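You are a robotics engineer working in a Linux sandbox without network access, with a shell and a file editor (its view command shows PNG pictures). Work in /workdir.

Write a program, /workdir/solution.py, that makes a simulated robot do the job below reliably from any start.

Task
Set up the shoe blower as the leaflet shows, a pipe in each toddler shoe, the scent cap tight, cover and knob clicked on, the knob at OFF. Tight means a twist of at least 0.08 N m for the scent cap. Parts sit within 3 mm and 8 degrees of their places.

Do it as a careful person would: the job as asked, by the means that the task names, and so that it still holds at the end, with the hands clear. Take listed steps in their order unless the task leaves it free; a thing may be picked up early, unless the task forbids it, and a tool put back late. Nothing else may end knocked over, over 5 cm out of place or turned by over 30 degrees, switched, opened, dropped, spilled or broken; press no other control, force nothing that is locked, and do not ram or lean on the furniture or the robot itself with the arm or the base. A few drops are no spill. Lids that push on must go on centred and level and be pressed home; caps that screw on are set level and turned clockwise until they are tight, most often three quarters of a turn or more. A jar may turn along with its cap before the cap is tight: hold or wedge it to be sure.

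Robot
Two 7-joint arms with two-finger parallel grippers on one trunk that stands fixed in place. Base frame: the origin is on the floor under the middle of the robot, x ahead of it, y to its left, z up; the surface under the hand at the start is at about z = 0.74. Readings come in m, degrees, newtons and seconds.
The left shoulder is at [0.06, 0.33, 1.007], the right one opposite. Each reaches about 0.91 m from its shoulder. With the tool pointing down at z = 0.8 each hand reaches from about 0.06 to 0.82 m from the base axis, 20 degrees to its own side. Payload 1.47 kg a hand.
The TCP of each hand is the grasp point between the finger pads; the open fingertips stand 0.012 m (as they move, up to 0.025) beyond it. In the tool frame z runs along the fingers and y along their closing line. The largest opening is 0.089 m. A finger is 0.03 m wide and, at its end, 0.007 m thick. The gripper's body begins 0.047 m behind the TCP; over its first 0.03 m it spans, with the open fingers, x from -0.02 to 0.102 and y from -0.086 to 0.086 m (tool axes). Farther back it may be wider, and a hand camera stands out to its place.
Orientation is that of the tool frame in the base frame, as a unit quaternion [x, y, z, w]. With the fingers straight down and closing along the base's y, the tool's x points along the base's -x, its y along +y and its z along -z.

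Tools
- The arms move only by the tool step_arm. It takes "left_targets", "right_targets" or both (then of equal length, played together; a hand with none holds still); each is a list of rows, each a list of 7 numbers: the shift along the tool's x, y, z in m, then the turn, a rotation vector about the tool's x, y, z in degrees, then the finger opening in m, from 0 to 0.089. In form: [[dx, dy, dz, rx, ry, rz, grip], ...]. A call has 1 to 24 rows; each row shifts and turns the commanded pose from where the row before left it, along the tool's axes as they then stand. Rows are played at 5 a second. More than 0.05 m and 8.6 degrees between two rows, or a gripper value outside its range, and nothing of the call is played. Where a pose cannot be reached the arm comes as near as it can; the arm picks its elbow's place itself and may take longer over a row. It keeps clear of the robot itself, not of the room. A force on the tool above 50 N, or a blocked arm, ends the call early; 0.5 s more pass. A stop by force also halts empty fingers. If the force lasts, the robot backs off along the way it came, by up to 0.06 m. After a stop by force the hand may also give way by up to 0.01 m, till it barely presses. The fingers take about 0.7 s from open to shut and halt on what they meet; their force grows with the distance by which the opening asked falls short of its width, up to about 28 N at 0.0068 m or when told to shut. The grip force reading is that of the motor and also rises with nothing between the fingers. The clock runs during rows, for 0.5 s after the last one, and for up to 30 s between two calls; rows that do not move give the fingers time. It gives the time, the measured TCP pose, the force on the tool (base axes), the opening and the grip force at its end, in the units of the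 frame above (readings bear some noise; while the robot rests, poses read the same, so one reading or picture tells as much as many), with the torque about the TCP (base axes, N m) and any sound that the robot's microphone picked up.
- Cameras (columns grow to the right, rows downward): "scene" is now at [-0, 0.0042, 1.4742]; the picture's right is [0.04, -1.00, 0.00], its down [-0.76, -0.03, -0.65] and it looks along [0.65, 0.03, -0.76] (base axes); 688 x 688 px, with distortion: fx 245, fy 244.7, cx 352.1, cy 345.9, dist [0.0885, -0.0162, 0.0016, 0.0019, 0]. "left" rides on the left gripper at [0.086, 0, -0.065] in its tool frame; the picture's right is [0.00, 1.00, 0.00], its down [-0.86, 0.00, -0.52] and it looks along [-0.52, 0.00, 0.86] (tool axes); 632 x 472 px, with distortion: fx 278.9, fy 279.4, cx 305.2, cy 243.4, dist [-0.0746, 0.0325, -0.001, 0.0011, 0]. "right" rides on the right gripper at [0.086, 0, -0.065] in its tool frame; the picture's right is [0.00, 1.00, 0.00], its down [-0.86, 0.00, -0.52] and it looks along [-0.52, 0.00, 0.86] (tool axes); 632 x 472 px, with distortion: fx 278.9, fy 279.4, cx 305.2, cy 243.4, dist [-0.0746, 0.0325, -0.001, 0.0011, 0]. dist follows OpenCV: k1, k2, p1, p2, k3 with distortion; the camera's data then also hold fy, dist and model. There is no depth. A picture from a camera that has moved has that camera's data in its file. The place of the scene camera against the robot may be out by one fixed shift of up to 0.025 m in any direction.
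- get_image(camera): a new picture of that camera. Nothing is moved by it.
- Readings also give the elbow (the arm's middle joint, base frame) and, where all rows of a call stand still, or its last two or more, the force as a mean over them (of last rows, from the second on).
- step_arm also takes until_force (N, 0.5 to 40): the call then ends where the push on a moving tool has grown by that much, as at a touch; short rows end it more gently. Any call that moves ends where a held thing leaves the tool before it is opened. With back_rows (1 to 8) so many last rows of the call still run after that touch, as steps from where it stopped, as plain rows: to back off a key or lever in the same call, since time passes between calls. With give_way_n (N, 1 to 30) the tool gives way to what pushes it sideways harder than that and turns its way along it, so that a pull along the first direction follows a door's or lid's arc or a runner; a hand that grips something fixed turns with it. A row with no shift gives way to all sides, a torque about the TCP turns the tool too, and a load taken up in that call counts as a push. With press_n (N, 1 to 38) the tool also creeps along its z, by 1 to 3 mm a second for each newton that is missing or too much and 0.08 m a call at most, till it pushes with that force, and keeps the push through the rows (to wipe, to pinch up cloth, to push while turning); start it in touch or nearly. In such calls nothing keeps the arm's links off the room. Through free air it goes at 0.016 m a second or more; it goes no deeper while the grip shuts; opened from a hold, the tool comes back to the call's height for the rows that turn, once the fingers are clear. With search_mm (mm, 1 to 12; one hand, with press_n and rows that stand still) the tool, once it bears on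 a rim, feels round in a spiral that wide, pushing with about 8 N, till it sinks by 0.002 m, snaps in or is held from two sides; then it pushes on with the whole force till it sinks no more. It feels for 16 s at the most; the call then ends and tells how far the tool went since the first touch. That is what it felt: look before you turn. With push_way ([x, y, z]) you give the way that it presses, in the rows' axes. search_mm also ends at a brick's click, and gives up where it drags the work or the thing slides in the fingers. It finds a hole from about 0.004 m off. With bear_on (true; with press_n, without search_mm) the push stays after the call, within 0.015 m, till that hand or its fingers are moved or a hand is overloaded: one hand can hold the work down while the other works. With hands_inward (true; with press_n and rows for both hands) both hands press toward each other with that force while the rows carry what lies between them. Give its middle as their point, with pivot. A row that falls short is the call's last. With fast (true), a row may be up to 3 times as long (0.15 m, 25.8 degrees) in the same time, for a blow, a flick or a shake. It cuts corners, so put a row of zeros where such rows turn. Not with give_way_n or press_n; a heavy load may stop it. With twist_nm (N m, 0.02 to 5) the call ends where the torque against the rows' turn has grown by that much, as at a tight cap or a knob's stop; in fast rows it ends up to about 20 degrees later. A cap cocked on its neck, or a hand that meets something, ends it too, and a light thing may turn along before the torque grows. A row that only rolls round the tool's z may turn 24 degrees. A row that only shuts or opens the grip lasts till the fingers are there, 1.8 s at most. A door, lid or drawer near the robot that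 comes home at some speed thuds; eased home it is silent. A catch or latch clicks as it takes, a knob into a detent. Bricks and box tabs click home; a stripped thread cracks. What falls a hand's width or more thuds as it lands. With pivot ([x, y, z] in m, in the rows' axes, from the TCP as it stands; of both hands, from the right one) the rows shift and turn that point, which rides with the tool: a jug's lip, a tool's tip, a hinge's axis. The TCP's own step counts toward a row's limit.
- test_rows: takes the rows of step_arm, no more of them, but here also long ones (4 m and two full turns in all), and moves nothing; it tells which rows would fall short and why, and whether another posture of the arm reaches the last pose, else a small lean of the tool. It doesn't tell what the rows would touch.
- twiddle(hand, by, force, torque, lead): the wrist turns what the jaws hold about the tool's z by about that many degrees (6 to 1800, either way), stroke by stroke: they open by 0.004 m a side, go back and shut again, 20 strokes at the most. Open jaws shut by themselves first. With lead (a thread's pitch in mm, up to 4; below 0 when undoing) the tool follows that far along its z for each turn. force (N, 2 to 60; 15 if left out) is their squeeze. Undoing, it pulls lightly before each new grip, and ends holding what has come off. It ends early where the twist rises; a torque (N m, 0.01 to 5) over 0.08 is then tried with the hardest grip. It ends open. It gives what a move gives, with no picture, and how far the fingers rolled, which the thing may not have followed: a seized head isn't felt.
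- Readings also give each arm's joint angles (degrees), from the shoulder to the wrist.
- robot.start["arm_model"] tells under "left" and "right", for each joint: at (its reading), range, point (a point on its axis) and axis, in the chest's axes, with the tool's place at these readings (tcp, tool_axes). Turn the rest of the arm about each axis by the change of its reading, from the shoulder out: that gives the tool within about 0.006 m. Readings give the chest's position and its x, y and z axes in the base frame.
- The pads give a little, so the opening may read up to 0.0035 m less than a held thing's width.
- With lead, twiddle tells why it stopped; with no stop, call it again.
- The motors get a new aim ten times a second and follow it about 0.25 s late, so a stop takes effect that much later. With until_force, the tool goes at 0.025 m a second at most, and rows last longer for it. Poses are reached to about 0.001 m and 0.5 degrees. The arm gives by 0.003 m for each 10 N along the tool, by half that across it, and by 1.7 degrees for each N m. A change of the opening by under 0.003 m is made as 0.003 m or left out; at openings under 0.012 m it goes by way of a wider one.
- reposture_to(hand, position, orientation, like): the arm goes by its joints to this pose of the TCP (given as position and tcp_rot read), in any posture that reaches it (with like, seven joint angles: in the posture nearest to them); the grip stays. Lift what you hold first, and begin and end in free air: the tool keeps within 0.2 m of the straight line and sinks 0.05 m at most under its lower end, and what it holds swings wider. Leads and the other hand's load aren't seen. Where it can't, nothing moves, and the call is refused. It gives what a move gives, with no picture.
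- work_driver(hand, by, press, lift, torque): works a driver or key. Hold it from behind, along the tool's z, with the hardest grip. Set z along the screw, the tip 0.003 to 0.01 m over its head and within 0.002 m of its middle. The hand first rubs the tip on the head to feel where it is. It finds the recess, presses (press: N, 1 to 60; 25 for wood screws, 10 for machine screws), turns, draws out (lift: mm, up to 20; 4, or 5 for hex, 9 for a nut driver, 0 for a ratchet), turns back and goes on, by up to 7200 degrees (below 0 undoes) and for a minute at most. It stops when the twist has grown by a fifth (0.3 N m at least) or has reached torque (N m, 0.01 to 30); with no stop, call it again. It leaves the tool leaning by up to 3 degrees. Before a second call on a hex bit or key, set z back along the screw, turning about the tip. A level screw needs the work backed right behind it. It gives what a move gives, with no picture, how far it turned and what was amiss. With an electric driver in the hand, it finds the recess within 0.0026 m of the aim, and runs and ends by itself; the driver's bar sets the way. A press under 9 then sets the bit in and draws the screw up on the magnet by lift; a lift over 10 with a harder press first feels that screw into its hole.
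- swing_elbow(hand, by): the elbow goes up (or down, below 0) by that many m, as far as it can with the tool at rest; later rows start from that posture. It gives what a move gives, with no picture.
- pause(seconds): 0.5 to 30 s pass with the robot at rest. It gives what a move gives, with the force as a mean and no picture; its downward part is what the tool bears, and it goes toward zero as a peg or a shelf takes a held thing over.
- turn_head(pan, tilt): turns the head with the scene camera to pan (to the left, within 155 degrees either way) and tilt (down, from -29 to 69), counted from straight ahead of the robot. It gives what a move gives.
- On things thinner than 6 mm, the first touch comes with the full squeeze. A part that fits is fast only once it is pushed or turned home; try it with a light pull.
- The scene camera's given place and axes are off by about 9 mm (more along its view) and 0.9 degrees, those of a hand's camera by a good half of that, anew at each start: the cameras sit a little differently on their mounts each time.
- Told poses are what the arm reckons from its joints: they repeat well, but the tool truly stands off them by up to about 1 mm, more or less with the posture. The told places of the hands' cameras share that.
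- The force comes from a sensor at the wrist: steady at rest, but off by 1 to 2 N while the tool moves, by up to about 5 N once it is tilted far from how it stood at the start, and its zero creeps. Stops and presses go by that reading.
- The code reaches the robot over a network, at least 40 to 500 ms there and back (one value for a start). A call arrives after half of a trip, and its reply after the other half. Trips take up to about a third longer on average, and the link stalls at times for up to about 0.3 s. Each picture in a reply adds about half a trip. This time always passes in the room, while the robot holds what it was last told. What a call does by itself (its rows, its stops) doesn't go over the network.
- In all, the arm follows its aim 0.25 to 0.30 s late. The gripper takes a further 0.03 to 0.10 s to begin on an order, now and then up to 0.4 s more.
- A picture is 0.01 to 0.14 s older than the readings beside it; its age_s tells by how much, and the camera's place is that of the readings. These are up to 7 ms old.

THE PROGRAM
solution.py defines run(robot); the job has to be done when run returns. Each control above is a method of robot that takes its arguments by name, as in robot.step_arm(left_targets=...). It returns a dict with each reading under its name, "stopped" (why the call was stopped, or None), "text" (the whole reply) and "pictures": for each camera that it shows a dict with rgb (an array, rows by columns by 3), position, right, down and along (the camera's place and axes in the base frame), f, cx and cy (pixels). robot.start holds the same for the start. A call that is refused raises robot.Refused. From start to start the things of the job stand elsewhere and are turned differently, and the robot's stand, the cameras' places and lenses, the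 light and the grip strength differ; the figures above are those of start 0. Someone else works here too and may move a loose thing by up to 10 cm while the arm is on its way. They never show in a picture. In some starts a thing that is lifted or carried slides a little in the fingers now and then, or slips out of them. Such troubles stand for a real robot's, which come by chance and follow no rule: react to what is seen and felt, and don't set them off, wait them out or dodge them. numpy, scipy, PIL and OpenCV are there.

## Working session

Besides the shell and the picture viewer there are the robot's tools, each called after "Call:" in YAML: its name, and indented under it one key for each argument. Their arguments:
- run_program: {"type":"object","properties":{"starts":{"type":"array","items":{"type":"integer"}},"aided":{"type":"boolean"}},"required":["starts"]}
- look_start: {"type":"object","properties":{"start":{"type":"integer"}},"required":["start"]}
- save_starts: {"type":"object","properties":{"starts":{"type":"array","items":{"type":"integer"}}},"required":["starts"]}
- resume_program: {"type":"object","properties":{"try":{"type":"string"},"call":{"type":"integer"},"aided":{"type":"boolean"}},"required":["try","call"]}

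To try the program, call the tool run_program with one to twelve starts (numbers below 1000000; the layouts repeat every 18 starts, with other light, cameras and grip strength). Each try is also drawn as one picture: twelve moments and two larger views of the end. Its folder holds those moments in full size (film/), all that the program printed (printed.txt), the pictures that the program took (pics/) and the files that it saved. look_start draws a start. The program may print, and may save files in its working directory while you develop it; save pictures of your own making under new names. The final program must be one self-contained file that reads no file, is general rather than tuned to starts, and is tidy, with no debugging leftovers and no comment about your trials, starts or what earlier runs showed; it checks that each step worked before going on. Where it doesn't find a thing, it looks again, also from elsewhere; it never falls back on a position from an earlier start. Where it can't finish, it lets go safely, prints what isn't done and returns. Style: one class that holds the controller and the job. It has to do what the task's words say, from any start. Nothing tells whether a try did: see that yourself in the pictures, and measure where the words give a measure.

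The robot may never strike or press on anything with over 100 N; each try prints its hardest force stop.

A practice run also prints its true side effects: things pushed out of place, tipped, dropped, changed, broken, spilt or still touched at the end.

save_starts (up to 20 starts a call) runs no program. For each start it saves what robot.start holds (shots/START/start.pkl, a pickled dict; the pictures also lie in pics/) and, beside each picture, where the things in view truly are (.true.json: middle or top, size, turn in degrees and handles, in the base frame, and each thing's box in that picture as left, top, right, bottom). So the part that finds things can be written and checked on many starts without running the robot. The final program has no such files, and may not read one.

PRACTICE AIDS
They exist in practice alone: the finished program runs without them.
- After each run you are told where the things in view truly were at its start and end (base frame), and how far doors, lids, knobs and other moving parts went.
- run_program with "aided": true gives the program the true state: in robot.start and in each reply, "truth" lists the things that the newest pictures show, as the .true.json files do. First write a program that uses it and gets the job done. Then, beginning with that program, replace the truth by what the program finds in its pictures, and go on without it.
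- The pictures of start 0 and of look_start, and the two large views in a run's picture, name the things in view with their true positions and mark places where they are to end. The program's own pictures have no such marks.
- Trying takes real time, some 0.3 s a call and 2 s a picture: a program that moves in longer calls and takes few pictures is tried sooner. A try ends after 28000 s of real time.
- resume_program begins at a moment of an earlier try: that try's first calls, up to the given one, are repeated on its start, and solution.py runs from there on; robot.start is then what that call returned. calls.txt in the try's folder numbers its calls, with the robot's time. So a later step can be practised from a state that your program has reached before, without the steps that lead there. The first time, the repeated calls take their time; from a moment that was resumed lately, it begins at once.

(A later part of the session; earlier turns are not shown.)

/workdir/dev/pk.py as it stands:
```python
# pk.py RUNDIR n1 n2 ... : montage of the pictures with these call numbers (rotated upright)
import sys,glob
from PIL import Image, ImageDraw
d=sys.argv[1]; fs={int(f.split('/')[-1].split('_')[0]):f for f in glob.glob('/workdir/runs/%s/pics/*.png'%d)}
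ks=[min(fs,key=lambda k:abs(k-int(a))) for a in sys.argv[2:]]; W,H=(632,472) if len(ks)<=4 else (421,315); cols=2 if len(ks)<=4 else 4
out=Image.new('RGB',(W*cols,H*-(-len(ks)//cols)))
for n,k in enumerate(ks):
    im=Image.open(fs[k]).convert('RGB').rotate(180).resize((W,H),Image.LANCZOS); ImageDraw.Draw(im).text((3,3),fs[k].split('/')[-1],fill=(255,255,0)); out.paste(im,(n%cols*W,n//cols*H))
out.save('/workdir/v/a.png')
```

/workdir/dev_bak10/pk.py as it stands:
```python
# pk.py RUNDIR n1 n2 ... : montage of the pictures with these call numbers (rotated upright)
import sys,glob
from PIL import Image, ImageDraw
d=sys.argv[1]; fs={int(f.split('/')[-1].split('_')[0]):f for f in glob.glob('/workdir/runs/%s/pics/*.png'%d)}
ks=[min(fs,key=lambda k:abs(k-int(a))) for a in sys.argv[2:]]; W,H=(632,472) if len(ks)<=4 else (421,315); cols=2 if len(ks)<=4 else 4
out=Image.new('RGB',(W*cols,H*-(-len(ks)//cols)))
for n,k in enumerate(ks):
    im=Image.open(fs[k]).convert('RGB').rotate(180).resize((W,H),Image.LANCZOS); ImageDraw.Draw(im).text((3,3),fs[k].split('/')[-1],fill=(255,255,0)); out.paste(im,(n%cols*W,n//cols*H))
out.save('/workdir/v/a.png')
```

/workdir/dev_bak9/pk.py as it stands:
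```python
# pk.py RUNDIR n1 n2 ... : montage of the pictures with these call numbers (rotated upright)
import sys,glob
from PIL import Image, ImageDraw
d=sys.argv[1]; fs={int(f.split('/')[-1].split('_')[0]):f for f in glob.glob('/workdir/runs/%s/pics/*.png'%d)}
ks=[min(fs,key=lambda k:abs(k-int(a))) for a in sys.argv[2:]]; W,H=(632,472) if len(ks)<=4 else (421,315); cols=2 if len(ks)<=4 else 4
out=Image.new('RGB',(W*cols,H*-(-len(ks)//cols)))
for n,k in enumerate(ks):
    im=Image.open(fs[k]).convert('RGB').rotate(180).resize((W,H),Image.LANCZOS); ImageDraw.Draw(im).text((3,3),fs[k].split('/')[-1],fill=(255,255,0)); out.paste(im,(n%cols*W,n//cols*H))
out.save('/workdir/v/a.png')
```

View /workdir/runs/032_start141/film.png

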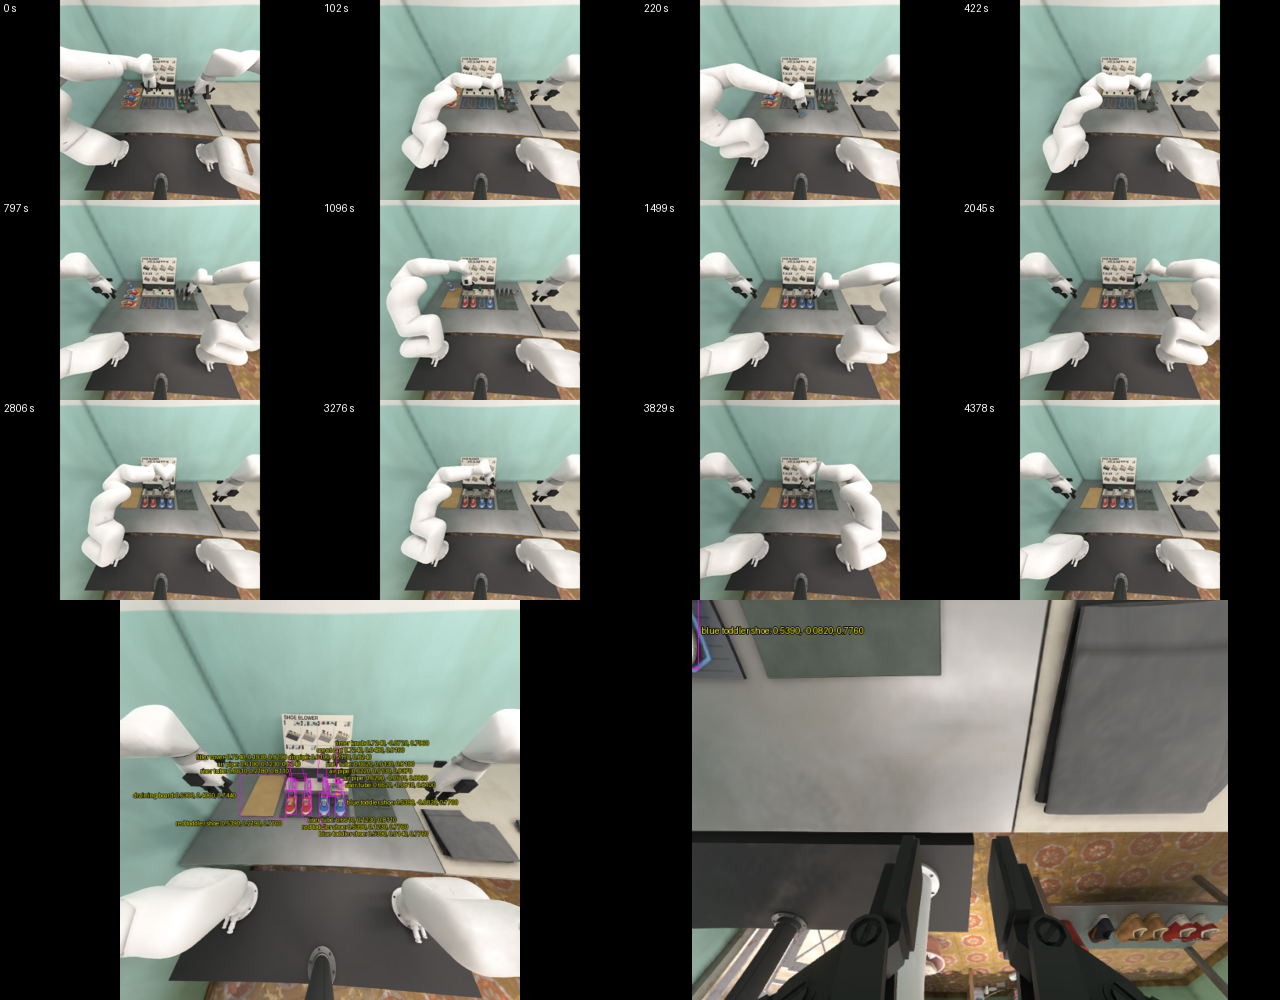

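```bash
cd /workdir && cat dev/dbg.py; cat dev/p5_plan.py
```

```text
# ================= dev only
import os, sys, time, pickle, traceback, resource
np.set_printoptions(precision=1, suppress=True, linewidth=200, sign=' ')
TRUTH = {'pipe': ('air pipe', spin(2, 90) @ shift(.041, 0, .031)), 'riser': ('riser tube', np.eye(4)), 'cartridge': ('scent cartridge', np.eye(4)),
         'cap': ('scent cap', np.eye(4)), 'filter': ('air filter', np.eye(4)), 'cover': ('filter cover', np.eye(4)), 'knob': ('timer knob', np.eye(4)),
         'red shoe': ('red toddler shoe', shift(0, 0, -.03)), 'blue shoe': ('blue toddler shoe', shift(0, 0, -.03))}
KIND = {k.name: k for k in (*PARTS, BLOWER, TRAY)}
def V(v): return '(' + ' '.join('%.1f' % x for x in v) + ')'
def desc(T):
    z = T[:3, 2]; return 'l%d>%d h%d' % (180 - tilt_of(T), np.degrees(np.arctan2(z[1], z[0])), wrap(yaw_of(T) + 180))
FITS, LAST = [], [0, 0]
def best_fit(mesh, views, screens, guesses, real=best_fit):
    best, g = (-1.0, None), 0
    for i, guess in enumerate(guesses):
        r = real(mesh, views, screens, [guess])
        if r[0] > 1.12 * best[0]: best, g = r, i
    LAST[:] = best[0], g; FITS.append(tuple(LAST)); return best
class Spy:
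    def __init__(s, robot, job): s.r, s.job, s.n, s.start, s.Refused, s.truth, s.pic = robot, job, 0, robot.start, robot.Refused, None, 0
    def __getattr__(s, name):
        def call(**kw):
            try: r = getattr(s.r, name)(**kw)
            except s.Refused as e: s.job.log('    REFUSED', name, str(e)[:150]); raise
            s.n += 1
            if name == 'get_image':
                s.truth = r.get('truth'); s.pic += 1; p = dict(r['pictures'][kw['camera']]); p['truth'] = s.truth
                p['rgb'] = cv2.imencode('.png', p['rgb'])[1]; p['snap'] = s.job.snapshot(); p['camera'] = kw['camera']
                pickle.dump(p, open('p%03d.pkl' % s.pic, 'wb'))
            elif name != 'pause':
                h = kw.get('hand') or ('left' if 'left_targets' in kw else 'right')
                o = {k: v for k, v in kw.items() if k in ('press_n', 'until_force', 'search_mm', 'twist_nm')}
                stop = (r['stopped'] or '').split('): ')[-1][:45]
                print(s.n, '%.0f' % r['time_s'], name[:4], h[0], o or '', V((np.array(r[h + '_position']) - s.job.origin()) * 1000), 'F', V(r[h + '_wrist_force']), 'M', r[h + '_torque'], 'w%.1f' % (r[h + '_gripper_width'] * 1000),
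                      np.round(r[h + '_joint angles']).astype(int).tolist() if name[0] == 'r' else '', stop, r.get('heard') or '', file=s.job.calls)
                if r.get('heard') or stop and 'asked' not in stop: s.job.log('    !', name[:4], o, stop, r.get('heard') or '')
            return r
        return call
class Dbg(ShoeBlowerJob):
    def __init__(s, robot):
        s.calls = open('moves.txt', 'w', buffering=1); super().__init__(robot); s.robot = Spy(robot, s)
    def origin(s): return s.blower.pose[:3, 3] if s.blower else np.zeros(3)
    def log(s, *a): print('%4d %3d' % (s.state['time_s'], s.robot.n), *a)
    def snapshot(s):
        L = s.load
        return dict(things=[(t.kind.name, t.pose) for t in s.things], errors=dict(s.errors), white=dict(s.white), state={k: v for k, v in s.state.items() if k not in ('pictures', 'arm_model', 'text', 'truth')},
                    load=L and dict(hand=L.hand, hold=L.hold, index=[t is L.thing for t in s.things].index(True)))
    def err(s, kind, pose):
        if kind.name not in TRUTH or not s.robot.truth: return ''
        name, T = TRUTH[kind.name]; c = apply(pose, inverse(T)[None, :3, 3])[0]; K = [k for k in s.robot.truth if k['name'] == name]
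        if not K: return 'T?'
        k = min(K, key=lambda k: np.linalg.norm(c - k['centre'])); t = tilt_of(pose)
        return 'T' + V((c - k['centre']) * 1000) + ' t%.0f/%d' % (min(t, 180 - t) if kind.name in ('riser', 'cartridge', 'filter') else t, k['tilt'])
    def survey(s):
        t = time.process_time(); super().survey()
        s.log('SURVEY', s.blower.pose[:3, 3] * 1000, '%.2f' % yaw_of(s.blower.pose), 'cpu%d' % (time.process_time() - t), ' '.join('%s%d' % (k.kind.name[:3], k.score * 100) for k in s.things[1:]))
    def search(s, kind, near):
        if len(s.all_of(kind)) < kind.count:
            s.log('  SEARCH', kind.name, V((near - s.origin()) * 1000)); super().search(kind, near); k = s.things[-1]
            s.log('  FOUND', V((k.pose[:3, 3] - s.origin()) * 1000), 't%d' % tilt_of(k.pose), '%.2f' % k.score, s.err(kind, k.pose), 'p%d' % s.robot.pic)
    def plan(s, seat):
        t = time.process_time(); c = super().plan(seat); g = c.grasp.pose
        s.log('PLAN', seat.kind.name, c.hand[0].upper(), '%.1f w%d' % (c.cost, c.grasp.width * 1000), V((c.start[:3, 3] - s.origin()) * 1000), desc(c.start @ g), '->',
              'seat' if c.place.kind else 'station', V((c.end[:3, 3] - s.origin()) * 1000), desc(c.end @ g), 'cpu%.0f' % (time.process_time() - t))
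        return c
    def relocate(s, thing, views, guesses):
        old = thing.pose
        try: super().relocate(thing, views, guesses)
        finally: s.log('    fit', 'pick' if guesses[0][1] is RESTING else 'exam', 'p%d %.2f g%d' % (s.robot.pic, *LAST), V((thing.pose - old)[:3, 3] * 1000), '%.1f' % gap(old, thing.pose)[1], s.err(thing.kind, thing.pose))
    def take_aim(s, place, end):
        L = s.load; old = L.hold; n = len(FITS); s.aim = super().take_aim(place, end); d = Rotation.from_matrix(L.hold[:3, :3] @ old[:3, :3].T).as_rotvec(degrees=True)
        s.log('    SLIP held p%d' % s.robot.pic if gap(L.hold, old)[0] > .003 else '    fit held p%d' % s.robot.pic, V((L.hold - old)[:3, 3] * 1000), V(d), s.err(L.thing.kind, L.thing.pose)); return s.aim
    def reach_for(s, carry):
        super().reach_for(carry); t = carry.thing; print('      imprint p%d' % s.robot.pic, len(carry.edges.points), s.err(t.kind, t.pose), file=s.calls)
    def move_blower(s, pose):
        if s.seats[0].pose is not None: s.log('  BLOWER MOVED', V((pose - s.blower.pose)[:3, 3] * 1000), '%.2f' % gap(pose, s.blower.pose)[1])
        first = s.seats[0].pose is None; super().move_blower(pose)
        for i in PRESET * first:
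            k = s.seats[i]; k.part, k.done = Record(kind=k.kind, pose=k.pose @ k.settling, score=1), True; s.things.append(k.part)
    def anchor(s, view, point):
        c = super().anchor(view, point); print('      anchor', V((apply(c, point[None])[0] - point) * 1000), file=s.calls); return c
    def press(s, hand, newtons, rows=6, **o):
        r = super().press(hand, newtons, rows, **o)
        if 'search_mm' in o: s.log('    SPIRAL', [v for k, v in s.state.items() if 'first touch' in k])
        return r
    def put(s, place, aim):
        h = s.load.hand
        try: super().put(place, aim)
        finally: s.log('  put', V((s.tool(h) - aim)[:3, 3] * 1000), '%.1f' % gap(s.tool(h), aim)[1])
    def lift(s):
        super().lift(); L = s.load
        if L.thing.kind.name in s.drops:
            s.drops.remove(L.thing.kind.name); seat = next(k for k in s.seats if not k.done); T = s.tool(L.hand); rng = np.random.default_rng(int(s.state['time_s']))
            p = T[:3, 3] + rng.uniform(.2, .6) * (seat.pose[:3, 3] - T[:3, 3]); p[0] = min(p[0], s.origin()[0] - .06) - rng.uniform(0, .1); p[2] = TABLE + .12
            s.travel(L.hand, pose_of(p, T[:3, :3])); T = s.tool(L.hand)
            if L.thing.kind in (*SHOES, KNOB, CAP, FILTER):
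                way = (T @ L.hold)[:3, 1 if L.thing.kind is FILTER else 0]; ends = [pose_of(T[:3, 3] + .02 * UP, Rotation.from_rotvec(way * a, degrees=True).as_matrix() @ T[:3, :3]) for a in (65, -65, 50, -50, 35, -35)]
                ok = np.isfinite(strains(L.hand, np.array(ends), s.scene()))
                if ok.any(): s.swing(L.hand, ends[ok.argmax()])
            s.log('DROP', L.thing.kind.name, V((s.tool(L.hand)[:3, 3] - s.origin()) * 1000), 't%d' % tilt_of(s.tool(L.hand) @ L.hold)); s.set_grip(L.hand, OPEN); s.set_grip(L.hand, 0.0); s.stay(L.hand, 2)
    def slide(s, place, end): s.log('  SLIDE'); return super().slide(place, end)
    def twist_cap(s, seat, stroke):
        a = s.tool(stroke.hand); r = super().twist_cap(seat, stroke)
        s.log('    twist', stroke.hand[0], desc(a), '%d/%d' % (r[0], stroke.angle), 'z%.1f' % ((seat.part.pose[2, 3] - TABLE) * 1000), r[1]); return r
    def push_home(s, seat): s.log('PUSH', seat.kind.name); return super().push_home(seat)
    def is_home(s, seat):
        r = super().is_home(seat); a, b, c = s.misfit(seat, seat.part); s.log('  HOME' if r else '  NOTHOME', seat.kind.name, '%.1f %.1f %.1f' % (a * 1000, b * 1000, c)); return r
DROPPING, PRESET, UNTIL = False, [], None
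def run(robot):
    sys.stdout = open('log.txt', 'w', buffering=1); job = Dbg(robot)
    job.drops = []; print(os.getcwd())
    if DROPPING: job.drops = [k.name for k in PARTS]; job.seats = [job.seats[i] for i in (0, 1, 2, 3, 4, 5, 9, 10, 13)]
    if UNTIL: job.seats = job.seats[:UNTIL]
    if ONLY: job.seats = [job.seats[i] for i in ONLY]
    try: job.run()
    except Exception: traceback.print_exc(file=sys.stdout)
    job.log('END cpu %d mem %d' % (time.process_time(), resource.getrusage(resource.RUSAGE_SELF).ru_maxrss / 1024))

# ---------------------------------------------------------------- grasps

PITCHES = (-40, -30, -20, -10, 0, 10, 20, 30)
ROUND = spin(2, np.arange(0, 360, 15))
HALF_TURN = spin(2, [0, 180])
STAND_OFF, HOVER = 0.07, 0.04


def pinch(frame, width, flaw, pitch=0.0, slide=0.0, depth=0.0, spare=12):
    """A grasp across the frame's y axis, with finger tips that end so deep beyond its origin."""
    pose = frame @ hand_at((0, 0, 0), 0, pitch) @ shift(-slide * MM, 0, depth * MM - reach_of(width * MM))
    return Record(pose=pose, width=width * MM, opening=min((width + spare) * MM, OPEN), flaw=flaw + (pitch / 40) ** 2)


def upright_pinches(width, low, slide, pitches=PITCHES, frames=(np.eye(4),)):
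    """Grasps about a part's z axis whose lowest corner is at a given height; slide moves that corner toward the axis."""
    sines = np.sin(np.radians(pitches))
    return [pinch(frame @ shift(0, 0, (low + (15 - slide * abs(sine)) * abs(sine)) * MM), width, 0, pitch, slide * sine)
            for frame in frames for pitch, sine in zip(pitches, sines)]


def lying_pinches(width, places=(0, 12, -12), frames=(np.eye(4),)):
    """Grasps that come from beside a part's z axis, for one that lies in a tight place."""
    return [pinch(frame @ shift(0, 0, z * MM), width, -2, pitch, depth=5, spare=8)
            for frame, z, pitch in product(frames, places, (-90, -80))]


def endwise_pinches(length, frames=(np.eye(4),)):
    """Grasps from end to end, for a round part that has rolled against something."""
    return [pinch(frame @ spin(0, 90), length, 2, slide=slide, depth=6) for frame, slide in product(frames, (-6, 6))]


def shoe_pinches():
    """Grasps across a shoe, and from sole to collar for one that lies on its side."""
    across = [pinch(shift(x * MM, 0, 0.026) @ spin(2, heading) @ spin(0, roll),
                    44, flaw + (roll / 14) ** 2, pitch, depth=10, spare=20)
              for (x, flaw), heading, roll, pitch in product(
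                  ((-20, 0), (-45, 1.5), (5, 1)), (0, 180), (-38, -27, -14, 0, 14, 27, 38), (-45, -30, -15, 0, 15, 30))]
    return across + [pinch(shift(-0.03, 0, 0.027) @ spin(2, heading) @ spin(0, roll), 54, 0, pitch, depth=6, spare=22)
                     for heading, roll, pitch in product((0, 180), (-90, 90), (-30, -15, 0, 15))]


def pipe_pinches():
    rolls = [(roll, 9 - abs(roll) / 15) for roll in range(-90, 91, 15)]
    bar = [pinch(shift(x * MM, 0, 0) @ spin(2, heading) @ spin(0, roll),
                 21, flaw + (heading == 0) + (roll / 45) ** 2, pitch, depth=depth)
           for (x, flaw), heading, (roll, depth), pitch in product(((-28, 0), (-55, 1)), (0, 180), rolls, (-30, -15, 0, 15))]
    leg = [pinch(shift(-0.085, 0, -0.036) @ spin(2, heading), 21, 1.5, pitch, slide=-3 * np.sign(pitch))
           for heading, pitch in product((90, -90), (-75, -65, -55, 55, 65))]
    return bar + leg


def around_z(stance, step=30, period=360):
    return list(spin(2, np.arange(0, period, step)) @ stance)


def grounded(kind, stances):
    return [shift(0, 0, -apply(stance, kind.hull)[:, 2].min()) @ stance for stance in stances]


def teach(kind, grasps, twins, stances, give=0.0):
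    """Gives a kind its grasps, its symmetries, the poses in which it can be set down, and its give in a grip."""
    kind.grasps, kind.twins, kind.stances, kind.give = grasps, np.array(twins), grounded(kind, stances), give


UPRIGHT, LYING, END_FOR_END = np.eye(4), spin(1, 90), spin(0, [0, 180])
ACROSS, EITHER_END = (spin(2, 90),), np.concatenate(END_FOR_END[:, None] @ ROUND)
teach(CARTRIDGE, upright_pinches(23.6, 6.5, 14) + upright_pinches(23.6, -16, -3, (-50, -60, -70))
      + lying_pinches(23.6) + endwise_pinches(42), EITHER_END, [UPRIGHT] + around_z(LYING, 60, 180))
teach(RISER, upright_pinches(30, 0, 10) + upright_pinches(30, -14, 0, (-50, -60, -70))
      + lying_pinches(30) + endwise_pinches(50), EITHER_END, [UPRIGHT] + around_z(LYING, 60, 180))
teach(FILTER, upright_pinches(13.6, 7, 0, frames=ACROSS) + upright_pinches(79.8, 7, 10)
      + upright_pinches(79.8, -17, -3.5, (-58, -62)) + lying_pinches(44.8, frames=spin(0, [90, -90])),
      np.concatenate(END_FOR_END[:, None] @ HALF_TURN), around_z(UPRIGHT, 30, 180) + around_z(LYING, 60, 180))
teach(KNOB, upright_pinches(31, -6.5, 14, frames=ROUND) + upright_pinches(31, -7, 4, (-52, -58), EITHER_END[::2])
      + lying_pinches(31, [0], EITHER_END[::2]) + endwise_pinches(19.6, EITHER_END[::2]),
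      [np.eye(4)], around_z(UPRIGHT) + around_z(LYING))
teach(CAP, upright_pinches(40, -7, 10) + upright_pinches(40, -11, 0, (-52, -60), END_FOR_END)
      + lying_pinches(40, [0], END_FOR_END) + endwise_pinches(30, END_FOR_END), ROUND, [UPRIGHT] + around_z(LYING))
teach(COVER, upright_pinches(27.8, -4, 0, frames=ACROSS)
      + upright_pinches(27.8, -9, 0, (-45, -55), spin(1, [0, 180]) @ ACROSS[0])
      + upright_pinches(29, -9, 0, (-45, -55), LYING @ spin(2, [90, -90])),
      HALF_TURN, around_z(UPRIGHT, 30, 180) + around_z(spin(0, 90)))
teach(PIPE, pipe_pinches(), [np.eye(4)],
      [pose for side in (90, -90) for pose in around_z(spin(0, side) @ shift(0.04, 0, 0.02), 45)])
for shoe in SHOES:
    teach(shoe, shoe_pinches(), [np.eye(4)], around_z(UPRIGHT, 45), give=0.13)
TIPPED = grounded(RED_SHOE, around_z(spin(0, 40), 45) + around_z(spin(0, -40), 45))


# ---------------------------------------------------------------- room to move

BEHIND_FINGERS = np.array([((75, -25, -100), (110, 25, -62)), ((-58, -25, -120), (-33, 25, -83))])
CORNERS = np.array(list(product((0, 1), repeat=3)))
DETOURS = [(0.0, ()),
           *product((0.0, 0.04, 0.09, 0.16), ((0.5,), (0.15, 0.85), (0.0, 0.5, 1.0), (0.0, 0.25, 0.5, 0.75, 1.0)))]
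LEAFLET = apply(shift(0.116, 0, 0.114) @ spin(1, 30), lattice([0], range(-210, 211, 10), range(0, 330, 10)) * MM)
FURNITURE = np.r_[LEAFLET, block((114, -234, 0), (290, 234, 112), spacing=8 * MM).skin,
                  lattice(range(-212, -28, 8), range(-212, 213, 8), [6]) * MM]
WALLS = np.array([(-1, 0, 0, 0.35), (0, -1, 0, 0.595)])
TRUNK = lattice([0], [0], np.arange(0.7, 1.55, 0.02))


def scene_of(things):
    """Points on everything that the hands must keep clear of; the finger tips may brush the mat and the tray."""
    points = np.concatenate([TRUNK] + [
        apply(thing.pose, np.r_[thing.kind.mesh.skin, FURNITURE] if thing.kind is BLOWER else thing.kind.mesh.skin[::3])
        for thing in things])
    walls = np.reshape([WALLS @ inverse(thing.pose) for thing in things if thing.kind is BLOWER], (-1, 4))
    points[points[:, 2] < TABLE + 9 * MM, 2] -= 3 * MM
    return Record(points=points, tree=cKDTree(points), walls=walls)


def wall_clearance(points, scene):
    return np.min(points @ scene.walls[:, :3].T + scene.walls[:, 3], -1, initial=np.inf)


def clearances(tools, opening, scene, floor=TABLE, far=0.03):
    """For each tool pose, how far each box of the gripper stays from the scene and from the floor."""
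    boxes = np.r_[hand_blocks(opening), BEHIND_FINGERS] * MM
    corners = apply(tools, (boxes[:, :1] + CORNERS * (boxes[:, 1:] - boxes[:, :1])).reshape(-1, 3))
    points = scene.points[np.all((scene.points > corners.min((0, 1)) - far) & (scene.points < corners.max((0, 1)) + far), 1)]
    floors = np.where(boxes[:, 1, 2] > reach_of(opening) - 0.02, floor - 3 * MM, TABLE + 0.01)
    least = np.minimum(corners[..., 2] - np.repeat(floors, 8), wall_clearance(corners, scene))
    least = least.reshape(len(tools), -1, 8).min(-1, initial=far)
    local = apply(inverse(tools).astype(np.float32), points.astype(np.float32))
    which, index = np.nonzero(np.all((local > boxes.min((0, 1)) - far) & (local < boxes.max((0, 1)) + far), -1))
    local = local[which, index]
    for box, (low, high) in enumerate(boxes):
        np.minimum.at(least[:, box], which, np.linalg.norm(np.maximum(np.maximum(low - local, local - high), 0), axis=1))
    return least


def arm_clearance(chain, scene):
    """How far the arm's links stay from the scene and the table."""
    links = np.diff(chain[..., 1:, :], axis=-2)
    points = np.concatenate([chain[..., 1:-1, :] + share * links for share in (0, 0.33, 0.67)], -2)
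    rooms = [scene.tree.query(points, distance_upper_bound=0.15)[0], points[..., 2] - TABLE, wall_clearance(points, scene)]
    return np.min(rooms, (0, -1)) - 0.05


def strains(hand, tools, scene):
    """The least strain with which an arm reaches each tool pose."""
    joints, strain = postures(hand, tools, 8.0)
    best, strain = joints[np.arange(len(tools)), strain.argmin(1)], strain.min(1)
    usable = np.isfinite(strain)
    strain[usable] += np.where(arm_clearance(forward(hand, best[usable])[1], scene) > 0.012, 0, np.inf)
    return strain


def efforts(tools, opening, scene, floor=TABLE, hands=HANDS):
    """For each hand, how hard it is to come to each tool pose, work there and leave; infinite where it can't."""
    effort = np.tile(np.where(tools[:, 2, 2] < -0.1, 0.0, np.inf), (len(hands), 1))
    for poses, weight in ((tools, 3.0), (shift(0, 0, 1.5 * HOVER) @ tools, 0.0), (tools @ shift(0, 0, -STAND_OFF), 0.0)):
        for row, hand in zip(effort, hands):
            index = np.flatnonzero(np.isfinite(row))
            row[index] += strains(hand, poses[index], scene) / 3 if len(index) else 0
        index = np.flatnonzero(np.isfinite(effort.min(0)))
        for some in np.array_split(index, len(index) // 40 + 1) if len(index) else ():
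            room = clearances(poses[some], opening, scene, floor, 0.01)
            effort[:, some] += np.where(room.min(1) > 1.5 * MM, weight * np.sum((1 - room / 0.01) ** 2, 1), np.inf)
    return effort


def grasp_efforts(kind, pose, scene):
    """The efforts of a part's grasps at one pose, by hand, twin and grasp."""
    tools = pose @ kind.twins[:, None] @ np.array([grasp.pose for grasp in kind.grasps])
    openings = np.array([grasp.opening for grasp in kind.grasps])
    floor = np.clip(apply(pose, kind.hull)[:, 2].min(), TABLE, TABLE + 8 * MM)
    effort = np.full((2,) + tools.shape[:2], np.inf)
    for opening in np.unique(openings):
        chosen = np.broadcast_to(openings == opening, tools.shape[:2])
        effort[:, chosen] = efforts(tools[chosen], opening, scene, floor)
    return effort


def first_carry(thing, goals, stations, scene):
    """The first carry of the cheapest way to bring a part to one of its goals, setting it down at stations if need be."""
    kind, carry = thing.kind, 3.0 + np.array([grasp.flaw for grasp in thing.kind.grasps])
    here, there = grasp_efforts(kind, thing.pose, scene), [grasp_efforts(kind, goal.pose, scene) for goal in goals]
    places, onward = goals, np.array([goal.flaw for goal in goals])
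    if np.min(here.min(1) + np.min(there, 2) + carry) > 7.5:
        places, there = goals + stations, there + [grasp_efforts(kind, station.pose, scene) for station in stations]
        least = np.min(there, 2)
        links = np.min(least[:, None] + least + carry, (2, 3))[len(goals):]
        onward = np.r_[onward, np.full(len(stations), np.inf)]
        for _ in range(2):
            onward[len(goals):] = np.min(links + onward, 1)
    total = here.min(1) + np.min(there, 2) + carry + onward[:, None, None]
    place, side, grasp = np.unravel_index(total.argmin(), total.shape)
    return Record(cost=total.min(), thing=thing, hand=HANDS[side], grasp=kind.grasps[grasp], place=places[place],
                  start=thing.pose @ kind.twins[here[side, :, grasp].argmin()],
                  end=places[place].pose @ kind.twins[there[place][side, :, grasp].argmin()])


def drawn_to(hand, joints, position, way):
    """Joint angles near these that bring the tool to a position and point it roughly along a way."""
    weights, lever = np.array([1, 1, 1, 1, 0.6, 1, 0.1]), 0.05
    for _ in range(6):
        tools = forward(hand, joints + np.r_[np.zeros((1, 7)), np.diag(weights)])[0]
        places = np.c_[tools[:, :3, 3], lever * tools[:, :3, 2]]
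        slopes = (places[1:] - places[0]).T
        step = slopes.T @ np.linalg.solve(slopes @ slopes.T + 1e-6 * np.eye(6), np.r_[position, lever * way] - places[0])
        joints = np.clip(joints + weights * step, LOWEST + 3, HIGHEST - 3)
    return joints


def joint_path(hand, first, last, height, shares):
    """Postures from the first to the last, by way of some that hold the tool so much above the higher end."""
    start, end = forward(hand, [first, last])[0]
    top = max(start[2, 3], end[2, 3])
    level, path = max(top, min(top + height, TABLE + 0.45)), [first]
    for share in shares:
        between = start + share * (end - start)
        path.append(drawn_to(hand, first + share * (last - first), np.r_[between[:2, 3], level], unit(between[:3, 2])))
    return [*path, last]


def is_free(hand, path, opening, load, scene):
    """Whether arm, gripper and load stay clear along a path; near its ends they may be as close as they are there."""
    pieces = [np.linspace(a, b, int(np.abs(b - a).max() / 3) + 6) for a, b in zip(path, path[1:])]
    for piece in pieces:
        places = forward(hand, piece)[0][:, :3, 3]
        astray = np.linalg.norm(places - np.linspace(places[0], places[-1], len(places)), axis=1)
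        if astray.max() > 0.15 or places[:, 2].min() < min(places[0, 2], places[-1, 2]) - 0.035:
            return False
    tools, chain = forward(hand, np.concatenate(pieces))
    rooms = [arm_clearance(chain, scene), clearances(tools, opening, scene).min(1)]
    if len(load):
        points = apply(tools, load)
        rooms.append(np.minimum(scene.tree.query(points, distance_upper_bound=0.03)[0],
                                points[..., 2] - TABLE - 8 * MM).min(1))
    gone = [np.linalg.norm(tools[:, :3, 3] - tools[end, :3, 3], axis=1) for end in (0, -1)]
    return all(np.all(room > np.minimum(0.025, np.minimum(room[0] + 0.2 * gone[0], room[-1] + 0.2 * gone[1]) - 3 * MM))
               for room in rooms)
```

```bash
cd /workdir && python3 dev/pk.py 032_start141 1142 1153 1176 1180 1196 1199 1202 1210 1221 1237 1248 1260 1275 1279 1293 1300 && cp v/a.png v/b.png && python3 dev/pk.py 032_start141 1316 1327 1331 1343 1346 1361 1371 1374 1388 1391 1410 1419 1423 1437 1440 1455
```

```text
(no output)
```

View /workdir/v/b.png

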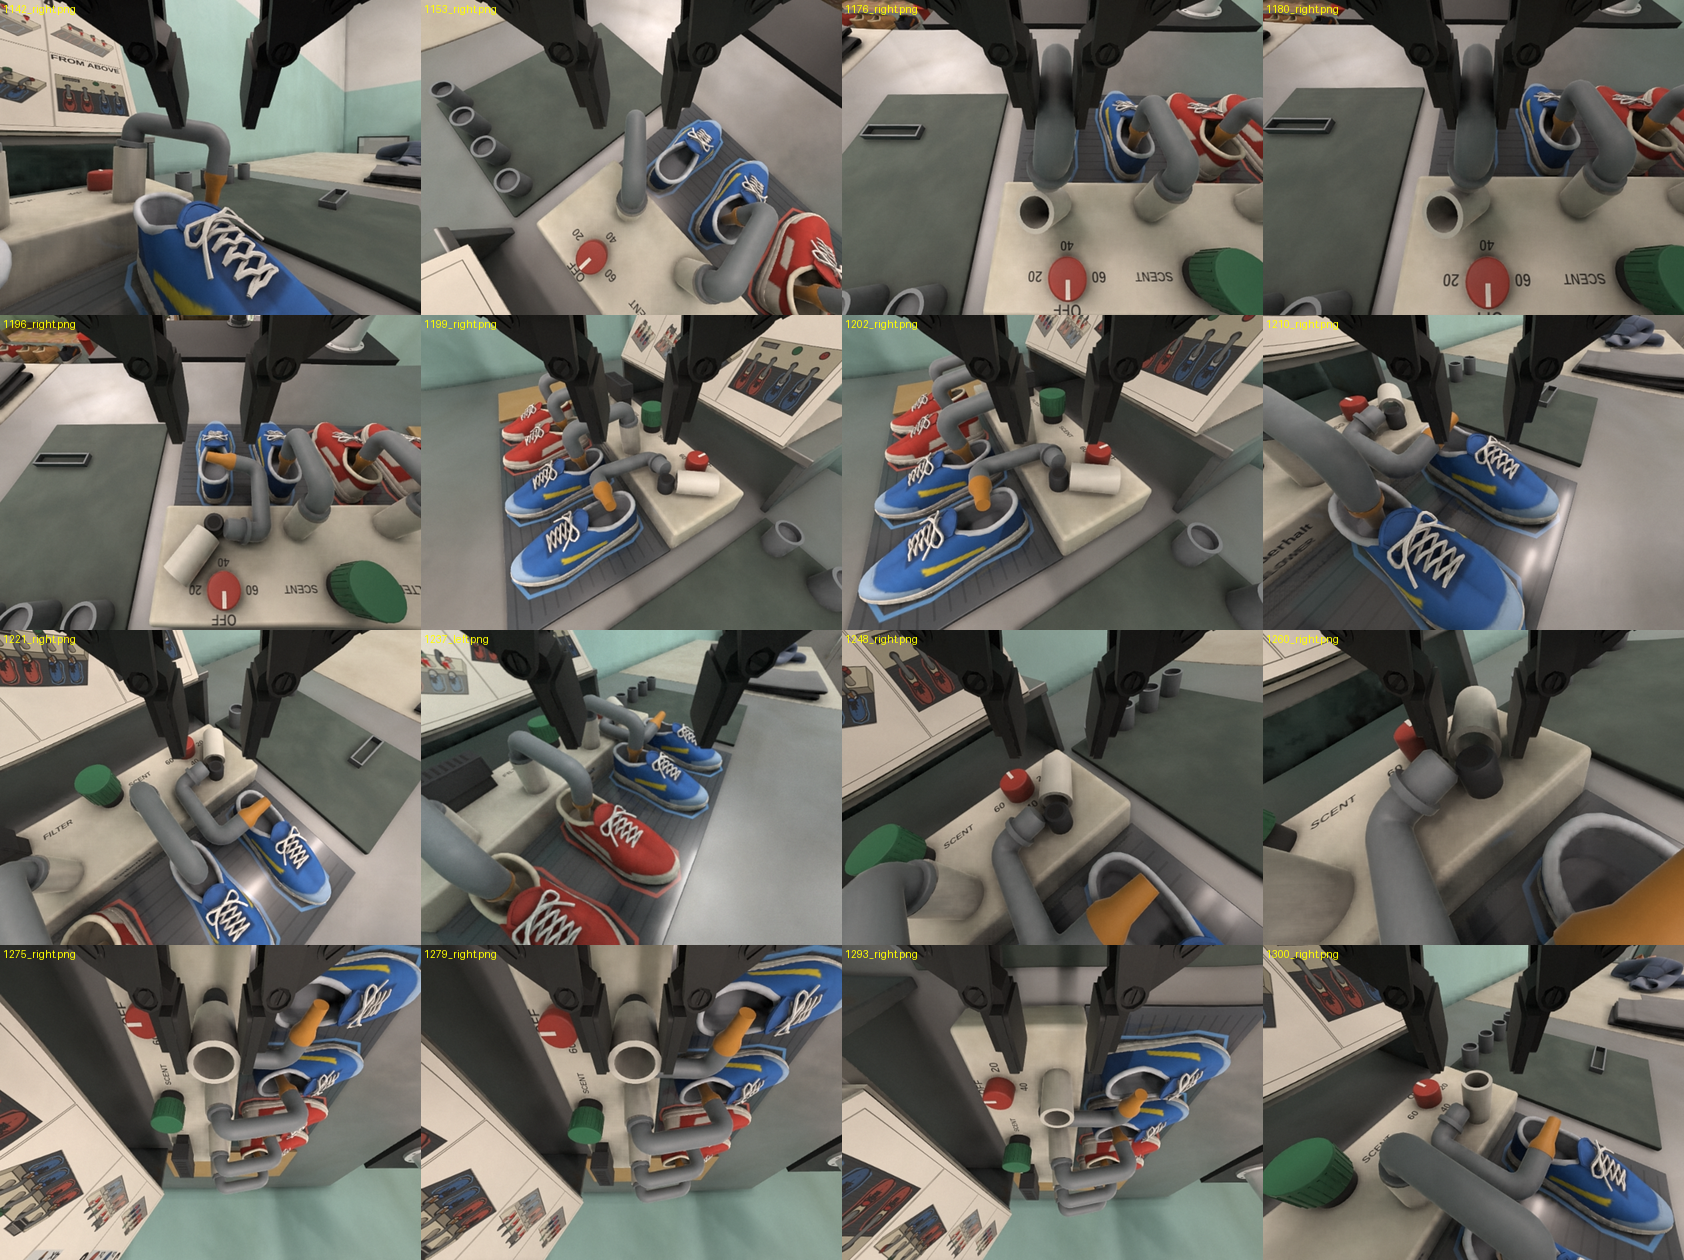

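View /workdir/v/a.png

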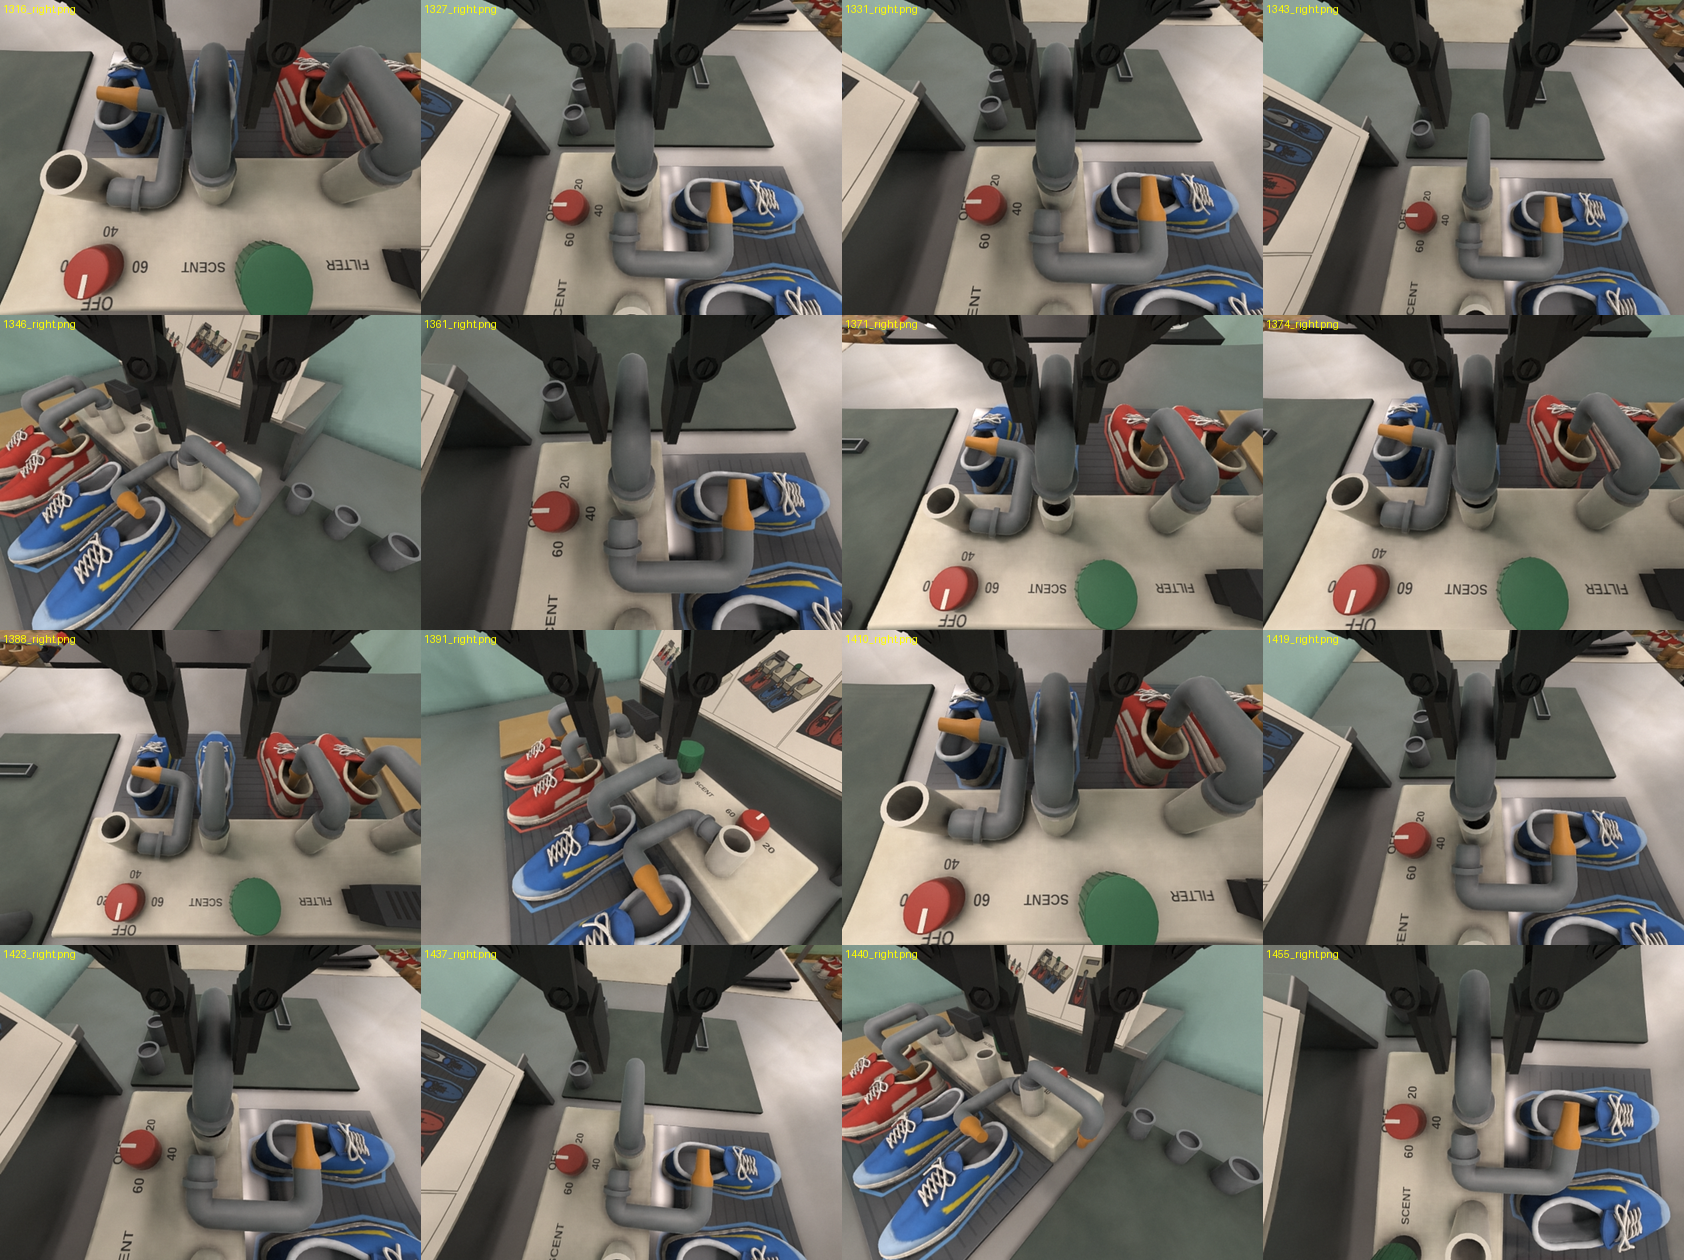

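```bash
cd /workdir
for s in 032_start139 032_start140 023_start110 023_start112; do echo $s; ls runs/$s/pics/*.png | sed 's/.*\///' | sort -n | tail -95 | sed 's/_left.png/L/; s/_right.png/R/' | tr '\n' ' '; echo; done; python3 dev/pk.py 032_start141 1158 1164 1176 1180
```

```text
032_start139
552R 556R 562R 573R 577R 590R 593R 599R 602R 609R 620R 626R 640R 643R 651L 655L 660L 672L 677L 683L 689L 695L 698L 701L 716L 721L 730L 735L 742L 747L 751L 762L 765L 774L 779L 784L 787L 790L 802L 807L 816L 821L 827R 830R 836R 853R 857R 874R 878L 885R 890R 893R 905R 910R 923R 927L 935R 940R 946R 962R 967R 990R 994L 1002R 1007R 1012R 1025R 1028R 1042R 1047R 1055R 1060R 1065R 1068R 1072R 1079R 1083R 1090R 1106R 1111R 1125R 1130R 1133R 1138R 1143R 1155R 1159R 1174R 1177R 1182L 1189L 1195L 1202L 1210L 1217L 
032_start140
877L 881L 890L 896L 903L 917L 922L 930L 935L 940R 945R 951R 967R 971R 987R 991L 998R 1003R 1009R 1021R 1025R 1039R 1043L 1050R 1053R 1056R 1069R 1073R 1086R 1090R 1096R 1102R 1109R 1120R 1126R 1135R 1140R 1148R 1153R 1158R 1172R 1178R 1196R 1202R 1209R 1214R 1220R 1223R 1228R 1232R 1235R 1246R 1250R 1262R 1267R 1270R 1273R 1281R 1292R 1298R 1312R 1315R 1320L 1327L 1333L 1341R 1348L 1355L 1360L 1369R 1374R 1380R 1384R 1390R 1396L 1400L 1408L 1414L 1421R 1428L 1435L 1440L 1448R 1453R 1456R 1460R 1466R 1472L 1477L 1484L 1490L 1497R 1504L 1511L 1516L 
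023_start110
696R 700R 706R 717R 721R 737R 740R 748L 753L 756L 767L 773L 782L 787L 793L 798L 801L 816L 821L 831L 835L 842L 846L 849L 860L 865L 874L 878L 885L 889L 895L 911L 916L 923L 927L 935R 938R 941R 945R 953R 957R 962R 967R 974R 991R 996R 1008R 1012L 1018R 1024R 1030R 1042R 1047R 1061R 1065L 1069R 1073R 1080R 1093R 1099R 1111R 1114R 1120R 1124R 1131R 1145R 1149R 1166R 1172R 1179R 1184R 1189R 1192R 1196R 1200R 1204R 1211R 1223R 1227R 1241R 1246R 1251R 1254R 1261R 1273R 1279R 1295R 1298R 1303L 1310L 1317L 1324R 1330L 1337L 1343L 
023_start112
664R 669R 682R 685R 693L 698L 706L 717L 722L 731L 735L 741L 747L 752L 768L 774L 783L 788L 797L 802L 807L 818L 823L 829L 834L 842L 847L 852L 866L 871L 880L 884L 893L 899L 905L 916L 921L 933L 936L 942R 947R 951R 967R 971R 994L 997L 1001L 1006L 1012L 1018L 1022L 1028L 1034L 1041L 1044L 1047L 1051L 1054L 1057L 1060L 1065L 1070L 1076L 1087L 1091L 1102L 1107L 1110L 1115L 1121L 1131L 1135L 1150L 1153L 1161R 1166R 1170R 1181R 1186R 1200R 1204L 1208R 1214R 1220R 1230R 1236R 1251R 1254R 1259L 1266L 1273L 1281L 1288L 1295L 1300L 
```

View /workdir/v/a.png

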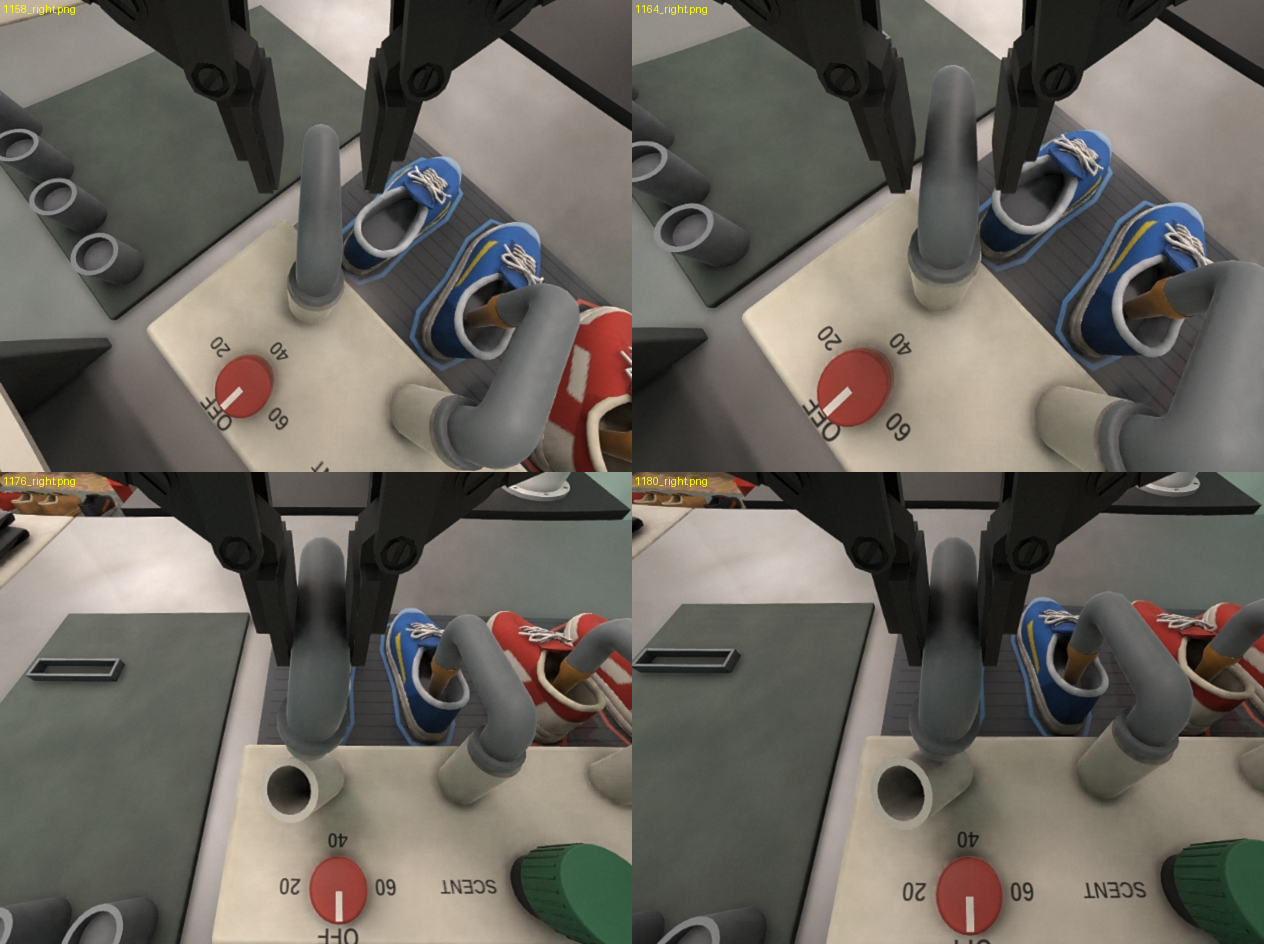

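```bash
cd /workdir && python3 dev/pk.py 032_start139 946 962 967 990 1012 1025 1028 1042 1047 1055 1060 1065 && cp v/a.png v/b.png && python3 dev/pk.py 032_start140 1109 1120 1126 1135 1158 1172 1178 1196 1202 1209 1214 1220
```

```text
(no output)
```

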